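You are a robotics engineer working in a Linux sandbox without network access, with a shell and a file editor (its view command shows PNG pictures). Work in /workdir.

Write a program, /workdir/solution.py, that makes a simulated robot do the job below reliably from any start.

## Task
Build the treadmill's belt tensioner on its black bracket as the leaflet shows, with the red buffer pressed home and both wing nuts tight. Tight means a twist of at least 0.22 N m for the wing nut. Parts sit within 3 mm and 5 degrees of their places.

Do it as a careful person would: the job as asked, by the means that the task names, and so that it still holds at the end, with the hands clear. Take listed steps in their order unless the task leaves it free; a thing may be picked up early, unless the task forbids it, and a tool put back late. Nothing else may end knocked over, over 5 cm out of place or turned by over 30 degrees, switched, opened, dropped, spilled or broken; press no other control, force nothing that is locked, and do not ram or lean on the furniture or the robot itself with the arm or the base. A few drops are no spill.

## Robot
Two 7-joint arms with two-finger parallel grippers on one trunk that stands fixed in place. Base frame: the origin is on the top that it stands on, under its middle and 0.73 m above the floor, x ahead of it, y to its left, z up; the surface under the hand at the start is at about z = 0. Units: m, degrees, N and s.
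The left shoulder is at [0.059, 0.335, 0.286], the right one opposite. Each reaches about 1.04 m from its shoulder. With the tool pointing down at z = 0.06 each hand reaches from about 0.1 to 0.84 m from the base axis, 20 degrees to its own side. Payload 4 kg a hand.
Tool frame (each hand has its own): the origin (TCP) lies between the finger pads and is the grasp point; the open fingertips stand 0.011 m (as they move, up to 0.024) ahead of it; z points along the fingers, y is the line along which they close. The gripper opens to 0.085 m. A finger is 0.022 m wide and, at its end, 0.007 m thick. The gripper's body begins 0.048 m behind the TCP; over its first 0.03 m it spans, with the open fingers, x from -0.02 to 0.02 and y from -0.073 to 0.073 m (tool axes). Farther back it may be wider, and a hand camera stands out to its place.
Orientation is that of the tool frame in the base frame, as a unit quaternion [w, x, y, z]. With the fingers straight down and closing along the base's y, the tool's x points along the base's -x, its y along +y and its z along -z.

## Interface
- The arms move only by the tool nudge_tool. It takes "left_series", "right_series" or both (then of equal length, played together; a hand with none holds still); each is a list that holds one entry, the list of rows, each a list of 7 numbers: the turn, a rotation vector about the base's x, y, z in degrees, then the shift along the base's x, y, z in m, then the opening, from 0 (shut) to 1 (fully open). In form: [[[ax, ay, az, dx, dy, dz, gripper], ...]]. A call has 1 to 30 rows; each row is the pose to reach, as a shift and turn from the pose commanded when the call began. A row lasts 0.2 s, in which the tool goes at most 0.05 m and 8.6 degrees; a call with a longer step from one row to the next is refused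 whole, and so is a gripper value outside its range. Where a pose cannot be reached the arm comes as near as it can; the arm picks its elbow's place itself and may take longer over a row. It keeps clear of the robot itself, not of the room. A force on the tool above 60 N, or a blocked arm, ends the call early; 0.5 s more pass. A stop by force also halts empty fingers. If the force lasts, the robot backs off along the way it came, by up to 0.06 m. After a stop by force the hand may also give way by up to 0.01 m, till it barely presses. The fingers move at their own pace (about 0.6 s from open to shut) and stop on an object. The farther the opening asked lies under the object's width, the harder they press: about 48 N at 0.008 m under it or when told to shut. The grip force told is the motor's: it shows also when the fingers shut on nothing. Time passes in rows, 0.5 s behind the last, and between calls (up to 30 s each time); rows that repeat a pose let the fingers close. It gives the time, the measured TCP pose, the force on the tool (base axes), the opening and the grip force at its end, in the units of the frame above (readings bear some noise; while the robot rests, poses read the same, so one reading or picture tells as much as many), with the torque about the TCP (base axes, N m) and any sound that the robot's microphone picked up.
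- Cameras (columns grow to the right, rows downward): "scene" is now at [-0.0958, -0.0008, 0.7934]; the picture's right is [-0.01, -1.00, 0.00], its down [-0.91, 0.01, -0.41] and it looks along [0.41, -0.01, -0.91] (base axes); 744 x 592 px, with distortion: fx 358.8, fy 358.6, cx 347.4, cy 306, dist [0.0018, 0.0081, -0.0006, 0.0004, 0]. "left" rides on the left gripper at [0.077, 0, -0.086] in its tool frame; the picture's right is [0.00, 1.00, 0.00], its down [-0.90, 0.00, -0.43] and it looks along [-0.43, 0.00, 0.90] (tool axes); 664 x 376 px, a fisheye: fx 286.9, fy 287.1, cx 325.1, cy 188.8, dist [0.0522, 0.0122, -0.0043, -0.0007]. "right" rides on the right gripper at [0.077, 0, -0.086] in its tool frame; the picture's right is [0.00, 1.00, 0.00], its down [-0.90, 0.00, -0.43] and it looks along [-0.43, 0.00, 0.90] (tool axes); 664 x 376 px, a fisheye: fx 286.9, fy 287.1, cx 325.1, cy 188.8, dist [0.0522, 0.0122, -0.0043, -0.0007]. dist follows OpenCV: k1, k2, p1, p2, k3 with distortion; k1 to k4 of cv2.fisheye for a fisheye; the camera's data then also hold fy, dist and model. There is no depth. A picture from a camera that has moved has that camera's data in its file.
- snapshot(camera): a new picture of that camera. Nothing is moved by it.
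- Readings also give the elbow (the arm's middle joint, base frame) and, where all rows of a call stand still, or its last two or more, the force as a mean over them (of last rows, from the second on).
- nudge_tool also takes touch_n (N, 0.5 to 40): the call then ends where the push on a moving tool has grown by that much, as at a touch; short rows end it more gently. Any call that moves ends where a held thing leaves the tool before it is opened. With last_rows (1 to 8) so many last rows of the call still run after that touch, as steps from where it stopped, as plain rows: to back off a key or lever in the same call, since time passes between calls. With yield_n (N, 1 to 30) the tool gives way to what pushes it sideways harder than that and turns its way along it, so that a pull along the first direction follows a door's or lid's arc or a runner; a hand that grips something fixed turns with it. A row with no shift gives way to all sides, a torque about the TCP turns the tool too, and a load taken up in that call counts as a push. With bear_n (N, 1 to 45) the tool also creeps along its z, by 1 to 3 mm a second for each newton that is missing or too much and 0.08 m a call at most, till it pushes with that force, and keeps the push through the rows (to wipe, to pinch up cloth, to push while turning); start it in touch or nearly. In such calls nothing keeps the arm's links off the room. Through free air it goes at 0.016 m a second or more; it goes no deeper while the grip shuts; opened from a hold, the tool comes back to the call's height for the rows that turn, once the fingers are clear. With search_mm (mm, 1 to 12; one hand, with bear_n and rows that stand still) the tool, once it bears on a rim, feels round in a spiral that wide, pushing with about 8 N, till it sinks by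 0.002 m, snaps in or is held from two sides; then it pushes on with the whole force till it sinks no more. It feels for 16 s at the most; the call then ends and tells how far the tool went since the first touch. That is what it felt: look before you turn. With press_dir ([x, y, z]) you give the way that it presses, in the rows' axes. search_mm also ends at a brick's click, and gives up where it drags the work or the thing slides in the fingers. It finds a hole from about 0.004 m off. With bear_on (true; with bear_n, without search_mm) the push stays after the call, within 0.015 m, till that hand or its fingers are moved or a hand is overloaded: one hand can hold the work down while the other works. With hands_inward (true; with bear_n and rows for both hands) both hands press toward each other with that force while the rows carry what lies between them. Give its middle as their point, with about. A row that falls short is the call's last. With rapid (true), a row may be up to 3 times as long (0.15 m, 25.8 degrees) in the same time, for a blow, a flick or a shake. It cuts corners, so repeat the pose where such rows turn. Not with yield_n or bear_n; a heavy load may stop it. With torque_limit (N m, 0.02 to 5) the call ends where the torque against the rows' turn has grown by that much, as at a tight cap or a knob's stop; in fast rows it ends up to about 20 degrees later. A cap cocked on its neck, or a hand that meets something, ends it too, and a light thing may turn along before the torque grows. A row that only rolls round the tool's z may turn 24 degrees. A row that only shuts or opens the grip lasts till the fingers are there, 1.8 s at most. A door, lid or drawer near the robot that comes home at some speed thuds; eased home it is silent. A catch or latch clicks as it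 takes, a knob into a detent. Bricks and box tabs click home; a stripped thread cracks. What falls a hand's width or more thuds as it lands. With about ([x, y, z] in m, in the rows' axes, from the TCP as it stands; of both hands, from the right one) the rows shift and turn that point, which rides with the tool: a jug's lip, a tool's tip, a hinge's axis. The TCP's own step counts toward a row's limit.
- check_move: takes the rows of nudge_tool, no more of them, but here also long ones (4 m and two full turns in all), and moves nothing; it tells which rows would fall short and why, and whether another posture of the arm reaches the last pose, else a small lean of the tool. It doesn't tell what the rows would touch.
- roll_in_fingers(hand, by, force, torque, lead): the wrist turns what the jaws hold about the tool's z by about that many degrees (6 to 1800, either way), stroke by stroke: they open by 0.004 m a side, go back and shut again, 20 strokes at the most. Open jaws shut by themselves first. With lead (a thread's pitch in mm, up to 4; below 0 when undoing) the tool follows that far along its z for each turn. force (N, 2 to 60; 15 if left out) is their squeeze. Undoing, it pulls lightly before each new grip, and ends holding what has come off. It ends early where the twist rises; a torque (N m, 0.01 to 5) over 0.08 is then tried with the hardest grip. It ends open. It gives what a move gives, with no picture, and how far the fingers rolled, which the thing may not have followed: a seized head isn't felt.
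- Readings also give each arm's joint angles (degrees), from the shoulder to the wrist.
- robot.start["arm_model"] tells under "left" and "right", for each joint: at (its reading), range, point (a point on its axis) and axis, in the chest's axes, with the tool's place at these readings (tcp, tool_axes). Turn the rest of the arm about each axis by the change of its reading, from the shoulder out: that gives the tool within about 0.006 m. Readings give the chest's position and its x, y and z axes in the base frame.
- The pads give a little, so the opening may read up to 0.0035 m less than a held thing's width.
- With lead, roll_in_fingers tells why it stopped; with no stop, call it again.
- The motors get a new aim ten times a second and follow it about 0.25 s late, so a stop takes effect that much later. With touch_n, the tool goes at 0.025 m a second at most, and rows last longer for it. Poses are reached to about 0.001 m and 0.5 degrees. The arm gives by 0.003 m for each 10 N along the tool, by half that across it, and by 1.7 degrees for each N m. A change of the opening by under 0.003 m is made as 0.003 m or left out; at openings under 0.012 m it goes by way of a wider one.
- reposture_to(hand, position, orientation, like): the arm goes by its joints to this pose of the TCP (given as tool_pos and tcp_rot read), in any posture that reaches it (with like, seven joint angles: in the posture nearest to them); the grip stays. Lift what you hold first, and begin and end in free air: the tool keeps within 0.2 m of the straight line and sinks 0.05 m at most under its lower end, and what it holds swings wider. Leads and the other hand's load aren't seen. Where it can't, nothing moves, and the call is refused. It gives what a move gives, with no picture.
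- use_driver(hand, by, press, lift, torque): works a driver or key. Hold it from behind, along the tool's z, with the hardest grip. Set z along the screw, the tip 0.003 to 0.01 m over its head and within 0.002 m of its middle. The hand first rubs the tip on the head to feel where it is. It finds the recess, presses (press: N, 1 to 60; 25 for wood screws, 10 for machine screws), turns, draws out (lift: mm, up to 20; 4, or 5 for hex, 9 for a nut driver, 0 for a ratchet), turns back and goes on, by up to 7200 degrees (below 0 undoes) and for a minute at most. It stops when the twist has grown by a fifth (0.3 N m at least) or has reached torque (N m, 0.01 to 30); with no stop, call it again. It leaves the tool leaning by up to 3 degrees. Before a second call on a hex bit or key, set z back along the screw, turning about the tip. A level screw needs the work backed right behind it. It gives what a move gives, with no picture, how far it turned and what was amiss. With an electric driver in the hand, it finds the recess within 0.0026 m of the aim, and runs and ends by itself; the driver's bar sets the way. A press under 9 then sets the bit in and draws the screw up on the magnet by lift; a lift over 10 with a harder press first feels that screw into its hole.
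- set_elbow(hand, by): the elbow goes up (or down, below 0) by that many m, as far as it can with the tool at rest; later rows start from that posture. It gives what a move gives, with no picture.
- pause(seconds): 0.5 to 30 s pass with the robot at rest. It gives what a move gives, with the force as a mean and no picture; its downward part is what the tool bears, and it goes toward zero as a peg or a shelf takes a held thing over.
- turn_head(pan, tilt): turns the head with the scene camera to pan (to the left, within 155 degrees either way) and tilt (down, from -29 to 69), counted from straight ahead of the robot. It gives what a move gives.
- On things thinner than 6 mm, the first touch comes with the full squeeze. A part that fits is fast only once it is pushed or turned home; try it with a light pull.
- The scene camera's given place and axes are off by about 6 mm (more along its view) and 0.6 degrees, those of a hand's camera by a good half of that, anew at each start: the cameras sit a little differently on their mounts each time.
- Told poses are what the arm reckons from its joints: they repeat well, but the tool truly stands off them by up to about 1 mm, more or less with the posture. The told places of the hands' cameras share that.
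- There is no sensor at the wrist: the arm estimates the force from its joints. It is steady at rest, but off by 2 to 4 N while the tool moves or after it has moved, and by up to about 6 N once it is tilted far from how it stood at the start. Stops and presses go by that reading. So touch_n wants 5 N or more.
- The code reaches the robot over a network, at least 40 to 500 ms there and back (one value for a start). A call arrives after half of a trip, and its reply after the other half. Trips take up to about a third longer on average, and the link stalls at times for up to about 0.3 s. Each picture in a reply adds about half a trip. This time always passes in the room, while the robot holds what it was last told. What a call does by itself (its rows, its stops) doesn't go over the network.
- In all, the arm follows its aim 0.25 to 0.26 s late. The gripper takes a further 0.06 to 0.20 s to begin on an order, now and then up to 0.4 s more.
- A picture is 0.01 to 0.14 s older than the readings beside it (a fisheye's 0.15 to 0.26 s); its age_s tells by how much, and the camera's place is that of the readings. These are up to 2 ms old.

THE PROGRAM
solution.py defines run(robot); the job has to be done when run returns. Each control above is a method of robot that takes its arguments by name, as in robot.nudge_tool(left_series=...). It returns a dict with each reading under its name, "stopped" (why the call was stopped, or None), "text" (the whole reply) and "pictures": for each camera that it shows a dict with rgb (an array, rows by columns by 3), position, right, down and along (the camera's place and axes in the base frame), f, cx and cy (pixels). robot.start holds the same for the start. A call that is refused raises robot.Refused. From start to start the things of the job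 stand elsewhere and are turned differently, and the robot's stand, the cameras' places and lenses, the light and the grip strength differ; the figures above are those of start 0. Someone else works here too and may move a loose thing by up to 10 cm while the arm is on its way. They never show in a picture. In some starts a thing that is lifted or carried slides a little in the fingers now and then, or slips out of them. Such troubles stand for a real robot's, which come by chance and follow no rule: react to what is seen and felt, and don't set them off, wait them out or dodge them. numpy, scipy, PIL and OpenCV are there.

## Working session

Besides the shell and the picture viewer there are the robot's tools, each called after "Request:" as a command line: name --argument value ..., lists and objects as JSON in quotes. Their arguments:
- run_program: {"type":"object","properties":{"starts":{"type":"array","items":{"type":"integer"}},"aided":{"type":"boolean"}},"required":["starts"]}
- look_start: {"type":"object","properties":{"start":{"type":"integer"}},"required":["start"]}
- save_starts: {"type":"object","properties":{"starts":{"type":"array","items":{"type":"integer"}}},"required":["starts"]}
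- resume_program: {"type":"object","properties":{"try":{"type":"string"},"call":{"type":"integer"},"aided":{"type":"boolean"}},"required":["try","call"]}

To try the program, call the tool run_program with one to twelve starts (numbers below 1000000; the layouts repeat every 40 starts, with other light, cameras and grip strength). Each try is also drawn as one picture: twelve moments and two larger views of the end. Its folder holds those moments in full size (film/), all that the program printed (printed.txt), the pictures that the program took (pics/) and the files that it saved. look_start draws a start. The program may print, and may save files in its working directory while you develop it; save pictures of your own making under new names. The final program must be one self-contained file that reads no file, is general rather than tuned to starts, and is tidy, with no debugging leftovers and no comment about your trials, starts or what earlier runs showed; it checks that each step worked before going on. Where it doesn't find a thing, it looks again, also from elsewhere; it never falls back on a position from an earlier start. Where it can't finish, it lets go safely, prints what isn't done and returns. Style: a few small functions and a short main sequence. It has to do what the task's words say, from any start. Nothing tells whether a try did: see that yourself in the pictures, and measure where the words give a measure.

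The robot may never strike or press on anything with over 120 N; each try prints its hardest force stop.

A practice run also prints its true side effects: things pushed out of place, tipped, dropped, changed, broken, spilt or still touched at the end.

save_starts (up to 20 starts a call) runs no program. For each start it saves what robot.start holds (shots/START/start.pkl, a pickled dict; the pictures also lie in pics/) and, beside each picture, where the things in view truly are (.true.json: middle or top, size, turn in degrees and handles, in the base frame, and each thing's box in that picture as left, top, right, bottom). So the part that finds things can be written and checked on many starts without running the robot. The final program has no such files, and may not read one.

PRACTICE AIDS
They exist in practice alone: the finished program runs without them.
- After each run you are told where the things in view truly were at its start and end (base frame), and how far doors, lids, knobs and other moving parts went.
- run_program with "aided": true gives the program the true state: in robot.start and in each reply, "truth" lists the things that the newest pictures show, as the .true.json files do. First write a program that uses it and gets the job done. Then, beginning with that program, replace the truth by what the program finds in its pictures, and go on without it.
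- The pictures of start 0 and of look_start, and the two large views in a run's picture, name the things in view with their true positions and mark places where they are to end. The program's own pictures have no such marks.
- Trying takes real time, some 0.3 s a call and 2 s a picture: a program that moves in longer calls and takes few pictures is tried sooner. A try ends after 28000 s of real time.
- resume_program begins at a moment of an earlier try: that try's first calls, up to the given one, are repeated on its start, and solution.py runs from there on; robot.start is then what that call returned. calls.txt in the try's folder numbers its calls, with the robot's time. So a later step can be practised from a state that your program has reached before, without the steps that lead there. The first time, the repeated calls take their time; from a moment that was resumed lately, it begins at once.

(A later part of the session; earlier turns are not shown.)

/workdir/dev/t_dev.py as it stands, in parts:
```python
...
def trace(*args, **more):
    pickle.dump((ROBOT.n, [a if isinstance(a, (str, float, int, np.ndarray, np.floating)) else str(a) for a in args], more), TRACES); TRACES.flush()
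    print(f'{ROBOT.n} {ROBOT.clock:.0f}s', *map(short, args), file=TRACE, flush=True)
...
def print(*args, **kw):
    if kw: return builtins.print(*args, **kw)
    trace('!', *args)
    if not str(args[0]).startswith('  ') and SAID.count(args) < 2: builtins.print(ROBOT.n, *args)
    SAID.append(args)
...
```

```bash
cd /workdir && cat > dev/ins.sh <<'EOF'
#!/bin/bash
# compact view of insertions: ins.sh RUN FROM TO
awk -v a=$2 -v b=$3 '$1>=a && $1<=b' /workdir/runs/$1/trace.txt | python3 -c "
import sys,re
out=''
for l in sys.stdin:
    w=l.split(); k=w[2]
    if k=='plan': out+=f'\n{w[0]} {w[3][0]} w{w[5]} {float(w[7]):.0f}>{float(w[9]):.0f}'
    elif k=='grip': out+=f' g{w[3][:-1]}'
    elif k=='held': out+=f' {w[3]} {w[4][1:]} q{w[6]}/{w[9]}'+(' SLID '+w[7]+' '+w[8] if float(w[9])>float(w[6])+.15 else '')
    elif k=='base': out+=f' base{w[3][1:]},{w[4].split(\",\")[2][:-1]}'
    elif k=='peck': out+=f' k{w[4].split(\",\")[2]}'
    elif k=='push': out+=f' push{w[3].split(\",\")[2]}'
    elif k=='laid': out+=' laid'
    elif k=='shove': out+=' SHOVE'
    elif k=='press': out+=f' P{w[3]}:{float(w[4]):.1f}'
    elif k=='FITTED': out+=' OK'
    elif k=='survey': out+=' [survey]'
    elif k=='!' and 'check:' not in l and 'torque grew' not in l: out+=' !'+(' '.join(w[3:])[:60] if 'STOP' not in l else 'STOP '+l.split(':',1)[1][:28].strip())
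print(out)
"
EOF
chmod +x dev/ins.sh; dev/ins.sh 019_start75 0 570; dev/ins.sh 019_start42 0 570; dev/ins.sh 019_start51 0 560 | cut -c1-330
```

```text
 [survey]
39 r w30 0>0 g27.5 bush -0.1,0.0,-0.3 q0.78/0.81 base-0.9,-1.0,-0.1,0.0 k0.0 P9:0.3 OK
66 r w16 0>0 g12.1 buffer -0.6,-0.5,-0.1 q0.58/0.64 base-0.0,0.4,-0.1,-0.2 k21.9 k22.0 k21.8 k21.7 k21.1 k1.1 P9:1.9 P25:1.1 OK
106 l w36 0>0 g36.0 arm 0.2,-0.1,-1.0 q0.71/0.76 base-0.7,-0.5,-0.1,0.5 k13.3 k9.5 push4.7 push0.7 P9:1.6 P25:-0.1 P40:0.4 OK
139 l w25 0>0 g23.1 washer 0.5,0.5,-0.2 q0.78/0.79 base0.9,0.1,-0.2,-0.3 k0.6 P9:-0.3 OK
166 l w39 1>63 g38.8 nut -0.0,-0.3,0.6 q0.75/0.78 laid
185 l w16 0>0 g16.0 nut -0.8,-0.0,-0.1 q0.74/0.79 base-0.2,0.0,-0.1,0.2 k0.7 OK
270 l w18 0>0 g16.8 spacer -0.6,-0.0,-0.1 q0.76/0.79 base0.6,0.1,-0.3,-0.3 k-1.4 P9:0.3 OK
298 l w30 0>0 g28.7 bearing -0.9,0.6,-0.1 q0.80/0.81 base0.3,-0.1,-0.3,0.2 k29.0 k25.9 k25.8 k25.8 k25.1 push7.1 push1.2 P9:0.4 OK
335 l w55 0>0 g54.7 pulley 0.1,0.8,0.3 q0.70/0.56 base-0.2,-0.2,-0.1,-0.7 k10.1 k10.2 k10.3 k10.0 k10.2 k10.0 k1.7 P9:0.5 OK
374 l w30 0>0 g29.6 bearing 0.2,0.2,-0.3 q0.77/0.80 base0.3,0.4,0.1,-0.1 k4.7 k4.5 k4.6 k4.8 k4.7 k3.1 k3.1 k3.1 k3.9 k4.2 k4.3 k4.4 k3.6 k3.2 k2.7 k2.7 k3.5 k3.4 k3.3 bearing -0.3,-0.1,-0.1 q0.72/0.77 base-1.0,-0.4,-0.0,-0.4 k12.4 k11.5 k11.1 k10.8 k11.0 k3.0 k2.7 k3.8 k4.1 k3.3 k4.0 k4.2 k3.6 k3.4 k3.0 k2.6 k2.6 k2.5 k3.3 bearing -0.3,0.0,-0.3 q0.71/0.78 base-0.5,0.0,-0.0,0.1 k12.2 k11.2 k11.0 k10.5 k10.7 k1.9 P9:7.7 P25:5.8 P40:0.6 OK
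503 l w25 0>0 g24.8 washer 0.1,-0.0,-0.1 q0.80/0.79 base0.9,0.4,0.2,-0.1 k0.6 P9:0.1 OK
532 r w39 9>53 g38.8 nut -0.0,-0.2,0.1 q0.69/0.72 laid
551 r w16 0>0 g16.0 nut -0.6,0.1,0.0 q0.73/0.76 base-0.6,0.2,0.3,0.0 k0.7
 [survey]
37 l w30 0>0 g29.7 bush -0.3,0.6,-0.3 q0.76/0.79 base-0.5,0.1,-0.3,-0.0 k-0.1 P9:0.4 OK
66 r w16 17>30 g11.5 buffer -0.4,0.3,0.1 q0.65/0.68 laid
85 r w16 0>0 g12.0 buffer 0.3,0.0,-0.1 q0.64/0.66 base-0.3,0.1,-0.1,-0.3 k1.2 P9:1.6 P25:1.6 P40:0.9 OK
116 l w36 0>0 g36.1 arm 0.9,-0.3,-0.8 q0.72/0.75 base0.2,-0.2,-0.1,0.2 k13.2 k13.3 k14.3 k13.1 k9.6 push4.7 push0.4 P9:1.7 P25:0.5 P40:0.4 OK
155 l w25 0>0 g23.2 washer 0.0,0.1,-0.1 q0.77/0.75 base0.4,0.3,-0.0,-0.1 k0.3 P9:0.3 OK
182 l w16 0>0 g16.0 nut 0.2,-0.0,-0.0 q0.80/0.78 base0.1,-0.2,-0.0,0.1 k0.3 OK
267 l w18 0>0 g16.8 spacer 0.0,0.4,-0.1 q0.72/0.80 base0.9,0.2,-0.2,0.3 k0.6 P9:1.0 P25:0.8 OK
296 l w30 0>0 g29.1 bearing 0.2,-0.2,-0.0 q0.78/0.75 base0.1,-0.2,-0.2,0.1 k23.5 push7.5 push0.5 P9:1.2 P25:0.9 P40:0.9 OK
327 l w55 0>0 g54.9 pulley 0.1,-0.1,0.7 q0.71/0.54 base0.7,0.2,-0.0,0.4 k1.6 P9:0.7 OK
354 l w30 0>0 g29.7 bearing 0.3,-0.4,-0.1 q0.76/0.77 base0.1,0.1,0.3,-0.1 k6.9 k5.4 k5.1 k4.8 k4.9 k4.6 k5.8 k6.4 k5.9 k3.9 push3.8 push2.5 P9:5.1 P25:0.8 OK
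402 l w25 0>0 g24.9 washer 0.4,-0.3,-0.1 q0.80/0.79 base0.1,0.1,0.2,0.1 k1.5 P9:0.1 OK
429 l w39 30>33 g38.4 !STOP the held thing left the too !nut: the fingers did not get hold of the nut
443 l w16 0>0 g16.0 nut -0.3,-0.1,-0.1 q0.78/0.75 base-0.2,0.0,0.2,0.1 k0.0 !nut: the wing nut does not get tight
562 l w16 0>0 g16.0 !STOP the held thing left the too !nut: the left hand was stopped on its way
 [survey]
39 r w18 9>10 g18.2 !STOP the held thing left the too !bush: the right hand was stopped on its way [survey]
81 r w18 0>0 g17.5 bush -0.3,0.0,-0.0 q0.78/0.80 base-1.2,-0.3,-0.1,-0.0 k0.1 P9:0.4 OK
108 r w16 10>10 g12.5 buffer -0.0,0.4,0.1 q0.70/0.75 base-0.7,-0.2,0.3,0.1 k21.3 k21.4 k21.4 k21.7 k21.5 k20.6 k20.0 k20.7 k20.4 k19.1 k14.9 push12.4 push12.0 P9:1.8 P25:0.6 OK
158 r w36 10>10 g36.0 arm 0.4,-0.1,-0.5 q0.77/0.76 base0.3,-0.2,0.1,0.0 k14.1 k14.0 k13.7 k14.0 k13.6 k10.5 push7.7 push4.7 P9:6.8 P25:5.9 P40:0.0 OK
199 r w25 0>0 g23.1 washer 0.2,0.3,-0.1 q0.77/0.78 base-0.4,0.5,-0.0,-0.1 k-0.3 P9:-0.4 OK SHOVE !nut: the nut could not be taken as it lay
238 l w39 23>43 !STOP the held thing left the too g20.8 !nut: the fingers did not get hold of the nut !nut: the nut is no longer where it was [survey]
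284 l w16 0>0 g15.8 nut -1.7,0.0,0.0 q0.65/0.67 base0.9,1.2,-0.2,-0.2 k10.2 k10.0 k10.0 k10.0 k10.1 k10.0 k10.0 k9.7 k9.9 k9.7 k9.6 k9.8 k9.5 k9.6 k-0.3 OK
399 r w18 0>0 g16.8 spacer 0.4,-1.1,-0.2 q0.67/0.79 base-1.7,1.9,-0.3,-0.2 k0.0 P9:0.2 OK
429 l w30 0>0 g29.0 bearing -0.2,-0.1,-0.2 q0.64/0.74 base0.6,1.2,-0.3,-0.2 k25.4 push9.2 push0.7 P9:12.8 P25:5.5 P40:-11.2 !bearing: the bearing is not at home on its pin [survey]
488 l w30 0>0 g30.0 bearing -0.7,-0.2,-0.1 q0.63/0.68 base0.1,0.1,0.1,-1.0 k37.7 k35.2 k34.7 k34.7 k34.7 k34.7 k34.6 k34.6 k34.7 k34.6 k34.4 k34.7 k34.4 k34.5 k34.6 k34.5 k34.3 k34.4 k34.3 bearing 0.1,-0.1,-0.1 q0.66/0.68 base2.0,-0.3,0.1,0.1 k34.2 k34.1 k34.1 k34.0 k34.1 k34.1 k34.1 k34.0
```

```bash
cd /workdir && wc -l src/*.py && ls dev runs | head -100
```

```text
  105 src/a_geom.py
  133 src/b_shapes.py
   25 src/c_parts.py
  108 src/d_view.py
   90 src/e_fit.py
   73 src/f_room.py
  158 src/g_hand.py
  176 src/h_find.py
  132 src/i_plan.py
  405 src/j_job.py
 1405 total
dev:
004_start0.npy
005_start2.npy
E80.npy
base.py
build.sh
c1.py
cal1.py
cal2.py
cal3.py
cal4.py
cal5.py
core.py
data.py
dims.py
dims2.py
dims3.py
e1.py
e10.py
e11.py
e12.py
e13.py
e14.py
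e15.py
e16.py
e17.py
e18.py
e19.py
e2.py
e3.py
e4.py
e5.py
e6.py
e7.py
e8.py
e9.py
ins.sh
lines.npy
lines2.npy
lines3.npy
py
rd.py
ref.pkl
sheet.py
smoke.py
sub.py
t_collect.py
t_dev.py
t_head.py
t_log.py
t_motion.py
t_p.py
t_probe1.py
t_survey.py
tools.py
tr.sh
truth.py
vis.py

runs:
003_start0
004_start0
005_start2
006_start0
006_start40
007_start14
007_start23
007_start39
008_start2
009_start2
010_start2
011_start2
012_start2
013_start2
014_start42
014_start47
014_start50
014_start51
014_start54
014_start60
014_start63
014_start69
014_start70
014_start75
014_start77
014_start79
015_start42
015_start50
015_start51
015_start75
016_start42
016_start50
016_start51
016_start75
017_start42
017_start50
017_start51
017_start54
017_start63
017_start75
```

```bash
cd /workdir && cat src/j_job.py
```

```text
# ------------------------------------------------------------------------------------------ the assembly

SURVEY = [(370, 450, 0), (370, 120, 0), (210, 120, 15), (240, 520, 15)]
PECKS = [(0, 0)] + [apply(rot_z(a), (radius, 0, 0))[:2] for radius, step in ((0.9, 60), (1.8, 30)) for a in range(0, 360, step)]


class Missing(Trouble):
    """A part is not where it was thought to be."""


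def screw(hand, start, angle, height):
    """Turns a wing nut by its hub, half a turn at a stroke. Tells whether it has withstood the twist twice running."""
    def at(angle, height):
        return lifted(start @ rot_z(angle), max(height, -0.5))

    hand.move(at(angle, 30))
    hand.move(at(angle, height), step=4, touch_n=9)
    stops = 0
    for _ in range(22):
        hand.move(opening=0, rest=2)
        if abs(hand.gap - 16) > 3:
            break
        goals = [at(a, height - 0.7 - (a - angle) / 360 * PITCH) for a in np.linspace(angle, 180, 3)[1:]]
        stopped = hand.move(*goals, torque_limit=0.42)
        turned_by = (lean_and_yaw(start)[1] - lean_and_yaw(hand.aim)[1] - angle + 90) % 360 - 90
        trace("stroke", angle, turned_by, hand.gap, hand.force, hand.torque, (hand.pose - start)[:3, 3], height, str(stopped)[:60])
        stops = 0 if not stopped else stops + 1 if turned_by < 30 else 1
        angle, height = angle + turned_by, height - turned_by / 360 * PITCH
        hand.move(opening=48, rest=2)
        trace("opened", hand.force, hand.torque)
        if stops == 2:
            break
        if angle > 160:
            angle -= 180
            hand.move(at(angle + 90, height), at(angle, height))
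    hand.move(opening=48, rest=1)
    hand.move(at(angle, 30), step=10)
    return stops == 2


class Job:
    """What is known of the table, and the things that the hands do on it."""

    def __init__(self, robot):
        self.hands = [Hand(robot, "right"), Hand(robot, "left")]
        self.ground, self.board = Relief([(TRUNK, np.eye(4))]), None
        self.loose, self.fitted, self.views, self.surveys = [], [], [], 0

    def things(self, but=None):
        return [part for part in self.fitted + self.loose if part is not but]

    def steps_left(self):
        return STEPS[len(self.fitted[1:]):]

    def relief(self, but=None):
        return Relief(self.things(but), self.ground)

    def base(self, step):
        return next(part for part in self.fitted if part.kind == step.base)

    def seat(self, step):
        return self.base(step).pose @ pose((step.x, 0, step.z))

    def park(self, hand):
        if not np.allclose(hand.aim, hand.rest) and (hand.is_twisted() or not hand.travel(hand.rest, self.relief())):
            hand.straighten()

    def use(self, hand):
        """Makes room for a hand, and sees to it that its arm is in the usual posture."""
        for other in self.hands:
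            if other is not hand:
                self.park(other)
        if hand.is_twisted():
            hand.straighten()

    def survey(self):
        """Looks over the table with both hands, from other places each time, for the parts that are still needed."""
        shift, self.views = np.array([(0, 0), (-30, -50), (-15, 60)][self.surveys % 3]), []
        for hand in self.hands:
            self.use(hand)
            hand.opening = OPEN
            poses = [upright_tool(x, hand.side * y, 275) @ rot_y(-lean) for x, y, lean in SURVEY + np.r_[shift, 0]]
            views = [hand.look() for T in poses if hand.travel(T, self.relief())]
            hand.mount = find_mount(views) if hand.mount is MOUNT else hand.mount
            for view in views:
                view.mount = hand.mount
            self.views += views
        self.surveys += 1
        overview = Overview(self.views)
        if self.board is None:
            self.board = overview.find_board()
            self.ground = Relief([(shape, self.board) for shape in (BOARD, PLATE, WALL)], self.ground)
            self.fitted = [Part("bracket", self.board)]
        overview.keep_to(self.board)
        self.loose = overview.find_parts([step.kind for step in self.steps_left()], [(TRUNK, np.eye(4)), *self.fitted],
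                                         (PLATE, self.board))
        trace("survey", self.board, *(f"{p.kind} {np.round(p.middle)}" for p in self.loose))

    def goal_sets(self, part, step, seat_too=True):
        """Yields where a part may go next, the best kind of place first."""
        seat, relief = self.seat(step), self.relief(but=part)
        above = chain(pose(seat[:3, 3]), [upright_tool(0, 0, 25, yaw) for yaw in (120, 180, 240)])
        fitters = [hand for hand in self.hands if hand.strain(above).min() < np.inf] or self.hands
        righting, yaws = swing(part.pose[:3, 2], UP), [rot_z(yaw) for yaw in range(0, 360, 30)]
        tilts = (0, 14, 27) if norm(righting) > 45 and part.kind != "guide" else (0,)
        upright = chain(yaws, [pose(turn=righting - tilt * unit(righting)) for tilt in tilts], part.pose)
        if seat_too:
            yield seat_goals(step, seat, 16)
        yield board_goals(part, upright, self.board, fitters, relief)
        if seat_too and part.kind not in ("buffer", "arm", "guide"):
            yield seat_goals(step, seat, 56)
        lying = part.pose if abs(part.pose[2, 2]) < 0.5 else rot_x(90) if part.kind == "arm" else rot_y(90)
        turns = [rot_z(way - heading(lying[:3, 2])) @ lying for way in (60, 90, 120, -60, -90, -120)]
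        yield board_goals(part, turns, self.board, fitters, relief)

    def plans(self, part, step, favourite):
        """Yields ways of bringing a part nearer to its seat, best first."""
        relief = self.relief()
        holds = {hand: [hold for faces in FACES[part.kind] for hold in holds_on(faces, part, hand, relief)]
                 for hand in self.hands}
        hands = {hand: 0 if hand is favourite else 8 for hand in self.hands}
        for goals in self.goal_sets(part, step):
            yield from ranked_plans(hands, holds, goals, self.relief(but=part))[:18:3]

    def inspect(self, hand, part):
        """Has a close look at a loose part, to know just how it lies. Tells whether the hand got there."""
        self.use(hand)
        hand.opening, relief = OPEN, self.relief()
        for first, second in sights(hand, part, relief)[:12:2]:
            if hand.travel(first, relief, [second]):
                views = [hand.look()]
                hand.move(second, rest=2)
                views = [view.among(self.things(but=part)) for view in (*views, hand.look())]
                level = max(11, apply(part.pose, part.shape.corners)[:, 2].min() - 6)
                T, quality = fit_lying(part.kind, part.middle, views, level=level)
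                trace("inspect", hand.name, part.kind, part.pose, T, quality)
                if quality < 0.58:
                    raise Missing(f"the {part.kind} is no longer where it was")
                part.pose = tidied(part.kind, T, views + self.views)
                return True
        return False

    def fetch(self, step):
        """Finds the part for a step and takes it up. Gives the hand, the part and how it is held."""
        parts = [part for part in self.loose if part.kind == step.kind]
        if not parts:
            raise Missing(f"no {step.kind} is to be seen")
        part = min(parts, key=lambda part: norm(part.middle - self.seat(step)[:3, 3]))
        active = max(self.hands, key=lambda hand: norm((hand.aim - hand.rest)[:3, 3]))
        likely = [hand for _, hand, _, _ in islice(self.plans(part, step, active), 1)]
        looker = next((hand for hand in likely + self.hands if self.inspect(hand, part)), None)
        for cost, hand, hold, goal in self.plans(part, step, looker):
            self.use(hand)
            hand.opening = min(hold.width + PLAY, OPEN)
            tool = part.pose @ inv(hold.grip)
            onward = next(hand.routes(tool, goal @ inv(hold.grip), self.relief(but=part)), None)
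            clear = apply(part.pose, part.shape.corners)[:, 2].max() - apply(tool, hull(hold.width)[0])[:, 2].min()
            if onward and hand.travel(lifted(tool, clear + 8), self.relief(), [tool, *onward]):
                trace("plan", hand.name, cost, hold.width, "lean", lean_of(tool), "then", lean_of(goal @ inv(hold.grip)), goal)
                self.grip(hand, part, hold)
                return hand, part, hold
        self.shove(part)
        raise Trouble(f"the {step.kind} could not be taken as it lay")

    def shove(self, part):
        """Pushes a part a little way with the shut fingers, to where there is more room for taking it."""
        ways = [way for hand in self.hands for way in shoves(hand, part, self.relief(but=part)) if way[0] < np.inf]
        for cost, hand, first, last in sorted(ways, key=lambda way: way[0])[:12:2]:
            self.use(hand)
            hand.opening = 0
            if hand.travel(lifted(first, 2 * part.shape.radius), self.relief(), [first, last]):
                trace("shove", hand.name, cost, first, last)
                if not hand.move(first, step=4, touch_n=9):
                    hand.move(last, step=4, touch_n=12)
                way = (hand.aim - first)[:3, 3] * (1, 1, 0)
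                part.pose = pose(way - 4 * unit(way)) @ part.pose
                back = pose(-3 * unit(way)) @ hand.aim
                hand.move(back, lifted(back, 2 * part.shape.radius), step=10)
                return

    def grip(self, hand, part, hold):
        views = [hand.look().among(self.things(but=part))]
        T = refine(part.shape, part.pose, views, (2, 2, 0.01, 0.01, 0.01, 2))
        trace("before grip", (T - part.pose)[:3, 3], agreement(part.shape, T, views))
        if agreement(part.shape, T, views) < 0.4:
            raise Missing(f"the {part.kind} is no longer where it was")
        part.pose = T
        tool = part.pose @ inv(hold.grip)
        hand.move(placed(tool, (*tool[:2, 3], hand.aim[2, 3])))
        hand.move(lifted(tool, -2.2 if hold.width == WING_TIPS.width else -0.5), step=4, touch_n=9)
        trace("down", (hand.pose - tool)[:3, 3], hand.force)
        if hand.pose[2, 3] < tool[2, 3] + 2:
            hand.move(opening=hold.width - (5 if part.kind == "buffer" else 9), rest=2)
            hand.heard = ""
            trace("grip", hand.gap, hand.force, hand.is_holding, (hand.pose - tool)[:3, 3])
            part.grip = inv(lifted(tool, (hand.pose - tool)[2, 3])) @ part.pose
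            if hand.is_holding and -6 < hand.gap - hold.width < 3 and not hand.move(lifted(hand.aim, 25), step=10):
                hand.load = apply(part.grip, part.shape.points)
                return
        self.let_go(hand, hold.width)
        raise Trouble(f"the fingers did not get hold of the {part.kind}")

    def let_go(self, hand, width, rise=30):
        hand.move(opening=width + PLAY, rest=1)
        hand.load = np.zeros((0, 3))
        hand.move(lifted(hand.aim, rise), step=15)

    def set_down(self, hand):
        """Lowers what a hand still holds till it touches something, and lets go of it there."""
        if len(hand.load) and hand.is_holding:
            hand.move(lifted(hand.aim, -apply(hand.aim, hand.load)[:, 2].min()), step=4, touch_n=7)
            self.let_go(hand, hand.gap)
        hand.load = np.zeros((0, 3))

    def hover(self, hand, part, hold, goal, step):
        """Brings a held part over a goal, and looks how it is held and where its seat is. Gives the goal as seen."""
        relief, views = self.relief(but=part), []
        tool = goal @ inv(part.grip)
        over = lifted(tool, 26 - relief.room([goal], part.shape.points, 2)[0])
        for shift in ((-50, 0, 0), (0, 50, 0), (0, -50, 0), (0, 0, 0)) if step else ():
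            if hand.travel(lifted(pose(tool[:3, :3] @ shift * (1, 1, 0)) @ over, 25), relief, [over, tool]):
                views.append(hand.look())
                break
        if not hand.travel(over, relief, [tool]):
            return None
        views.append(hand.look())
        if not hand.is_holding:
            raise Missing(f"the {part.kind} has slipped out of the fingers")
        part.grip = fit_held(part, views, hand.gap / hold.width)
        hand.load = apply(part.grip, part.shape.points)
        if step:
            goal = self.locate(step, [view.among([(part.shape, view.tool @ part.grip)]) for view in views], part) @ goal
        return goal

    def locate(self, step, views, held):
        """Finds just where the base of a step stands now, with the round parts on it. Gives how it has moved."""
        base = self.base(step)
        members = [base] + [part for done, part in zip(STEPS, self.fitted[1:]) if done.base == step.base and done.kind in ROUND]
        group = Group(members + [(PLATE, base.pose)] * (base.kind == "bracket"), base.pose)
        views = [view.among(part for part in self.things(but=held) if part not in members) for view in views]
        T = refine(group, base.pose, views, (3, 3, 0.3, 0.01, 0.01, 1.5), (7, 5, 4, 3, 2, 2, 1.5, 1.5))
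        trace("base", inv(base.pose) @ T, agreement(group, T, views))
        moved = T @ inv(base.pose)
        for part in members:
            part.pose = moved @ part.pose
        return moved

    def insert(self, hand, part, goal, step):
        """Lowers a held part onto its pin, and feels round where it does not go on at once. Tells whether it is on."""
        tool = goal @ inv(part.grip)
        engaged = tool[2, 3] + self.seat(step)[2, 3] + step.entry - 2.5 - goal[2, 3]
        hand.move(lifted(tool, hand.aim[2, 3] - tool[2, 3] - 21), step=10, rest=1)
        for shift in PECKS:
            target = pose((*shift, -1)) @ tool
            if any(shift):
                hand.move(lifted(target, hand.aim[2, 3] + 2.5 - target[2, 3]), rest=1)
            hand.move(target, step=2, touch_n=7)
            trace("peck", np.array(shift), (hand.pose - tool)[:3, 3], hand.force, hand.gap)
            if hand.pose[2, 3] < engaged:
                break
        else:
            hand.move(lifted(hand.aim, 10), step=10)
            return False
        for share in (0, 1):
            high = hand.pose[2, 3] - tool[2, 3]
            if high > 2 and step.kind != "nut":
                hand.move(lifted(target, -share * min(high, 8)), step=1.5, touch_n=26)
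                trace("push", (hand.pose - tool)[:3, 3], hand.force, hand.gap)
        return True

    def deliver(self, hand, part, hold, step):
        """Puts a held part on its seat, or else on the board, to be taken anew. Tells whether it is on its seat."""
        for attempt in range(6):
            relief, hold = self.relief(but=part), hold._replace(grip=part.grip)
            options = ((goals, goal) for goals in self.goal_sets(part, step, seat_too=attempt < 3)
                       for _, goal in best_goals(hand, hold, goals, relief, slack=2.2))
            for goals, goal in options:
                goal = self.hover(hand, part, hold, goal, step if goals.on_seat else None)
                if goal is not None:
                    break
            else:
                break
            tool = goal @ inv(part.grip)
            if lean_of(tool) > goals.lean + 5 or relief.crowding(lifted(tool, 3.5)[None], hold.width)[0] == np.inf:
                continue
            if not goals.on_seat:
                hand.move(lifted(tool, 5), step=10, rest=1)
                hand.move(lifted(tool, 0.5), step=1.5, touch_n=6)
                trace("laid", (hand.pose - tool)[:3, 3], hand.force)
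            elif not self.insert(hand, part, goal, step):
                continue
            part.pose = hand.pose @ part.grip
            self.let_go(hand, hold.width, 12 + part.shape.middle[2] * 2 * (part.kind != "arm"))
            return goals.on_seat
        raise Trouble(f"there is nowhere to put the {part.kind}")

    def approach(self, options, part):
        """Brings a hand with nothing in it to the first of some (hand, poses) that it can go through."""
        relief = self.relief(but=part)
        for hand, (first, *then) in options:
            self.use(hand)
            if norm(turn_of(first @ inv(hand.aim))) < 25 and norm((first - hand.aim)[:2, 3]) < 25:
                if not hand.move(first, step=10, rest=1):
                    return hand, then
            elif hand.travel(first, relief, then):
                return hand, then
        raise Trouble(f"the {part.kind} cannot be reached on its seat")

    def press(self, last, part, step):
        """Presses a part home with the fingertips, and checks by their height that it is there."""
        seat, relief = self.seat(step), self.relief(but=part)
        top = 12 if part.kind == "arm" else 2 * part.shape.middle[2]
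        above = max(part.pose[2, 3] - seat[2, 3], 0) + 12
        tools = chain(pose(seat[:3, 3]), [upright_tool(0, 0, top + fingertip(step.straddle), yaw) for yaw in
                                          lean_and_yaw(last.aim)[1] + np.arange(0, 360, 15)])
        costs = 100 * (relief.room(tools, hull(step.straddle)[1], 7) < 3)
        costs = {hand: costs + hand.strain(tools) + (angle_between(tools[:, :3, 0], last.aim[:3, 0]) / 2 if hand is last else 60)
                 for hand in self.hands}
        options = sorted(((costs[hand][k], hand, tools[k]) for hand in self.hands for k in np.argsort(costs[hand])[:3]),
                         key=lambda option: option[0])
        hand, (tool,) = self.approach([(hand, (lifted(T, above), T)) for cost, hand, T in options if cost < np.inf], part)
        hand.move(opening=step.straddle, rest=1)
        for force in (9, 25, 40, 52):
            if force > 40:
                hand.move(lifted(hand.aim, -force / 3.3), step=1.5)
                hand.move(lifted(hand.aim, force / 3.3 - 2), step=3, rest=1)
            else:
                hand.move(lifted(tool, -2 - force / 2), step=1.5, touch_n=force)
            high = hand.pose[2, 3] - tool[2, 3]
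            trace("press", force, high, hand.force, hand.gap, hand.heard)
            if part.kind == "buffer":
                is_home = "snap" in last.heard + hand.heard
            else:
                is_home = high < (1.8 if force >= 40 else 0.8 - 9 * (part.kind == "arm"))
            if is_home or high < -2.5:
                break
        hand.move(lifted(tool, max(high, 0) + 10), step=5)
        hand.move(opening=step.straddle + PLAY, rest=1)
        part.pose = seat if is_home else lifted(seat, max(high, 0))
        if high < -2.5 or not is_home:
            raise Missing(f"the {part.kind} is not at home on its pin")

    def stroke_starts(self, last, nut, seat):
        """For each hand, the pose from which it can best turn a wing nut by half a turn, and the poses on the way."""
        relief, options = self.relief(but=nut), []
        for hand, off in product(self.hands, (0, -22, 22, -44, 44)):
            start = upright_tool(*seat[:3, 3] + (2 + fingertip(16)) * UP, heading(seat[:3, 3] - hand.shoulder) + 270 + off)
            tools = chain(start, [rot_z(angle) for angle in range(0, 181, 30)])
            cost = hand.strain(tools).mean() + 20 * (hand is not last) + 100 * (relief.room(tools, hull(48)[1], 14).min() < 0)
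            options.append((cost, hand, (lifted(tools[3], 30), *tools[::3])))
        return [(hand, poses) for cost, hand, poses in sorted(options, key=lambda option: option[0]) if cost < np.inf]

    def tighten(self, last, nut, step):
        """Screws a wing nut down till it is tight, and looks that it has come down to its seat."""
        seat, is_tight = self.seat(step), False
        hand, (start, *_) = self.approach(self.stroke_starts(last, nut, seat), nut)
        for _ in range(4):
            hand.move(lifted(start @ rot_z(90), 30), opening=48, rest=2)
            guesses = [lifted(seat, 5) @ rot_z(yaw) for yaw in range(0, 180, 10)]
            T, quality = scan(nut.shape, guesses, [hand.look().among(self.things(but=nut))], (1, 1, 7), 1, (0.6, 0.6, 3, 0.5, 0.5, 20))
            height = T[2, 3] - seat[2, 3]
            trace("nut", inv(seat) @ T, quality)
            if quality < 0.45:
                raise Missing("the wing nut is not on its thread")
            nut.pose = T
            if is_tight and height < 2.5:
                return
            is_tight = screw(hand, start, (lean_and_yaw(start)[1] - heading(T[:3, 0]) + 20) % 180 - 20, max(height, 0))
        raise Trouble("the wing nut does not get tight")

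    def install(self, step):
        """Does one step of the leaflet, with further tries where something goes wrong."""
        lost = False
        for _ in range(9):
            try:
                if lost or self.board is None:
                    self.survey()
                lost = False
                hand, part, hold = self.fetch(step)
                if self.deliver(hand, part, hold, step):
                    (self.tighten if step.kind == "nut" else self.press)(hand, part, step)
                    self.loose.remove(part)
                    self.fitted.append(part)
                    trace("FITTED", step.kind)
                    return True
            except Trouble as trouble:
                print(f"{step.kind}: {trouble}")
                lost = isinstance(trouble, Missing) or any(len(hand.load) for hand in self.hands)
                for hand in self.hands:
                    self.set_down(hand)
        return False


def run(robot):
    job = Job(robot)
    try:
        for hand in job.hands:
            hand.straighten()
        all(job.install(step) for step in STEPS)
        for hand in job.hands:
            job.park(hand)
    except Trouble as trouble:
        print(trouble)
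    if job.steps_left():
        print("Not done:", ", ".join(step.kind for step in job.steps_left()))
```

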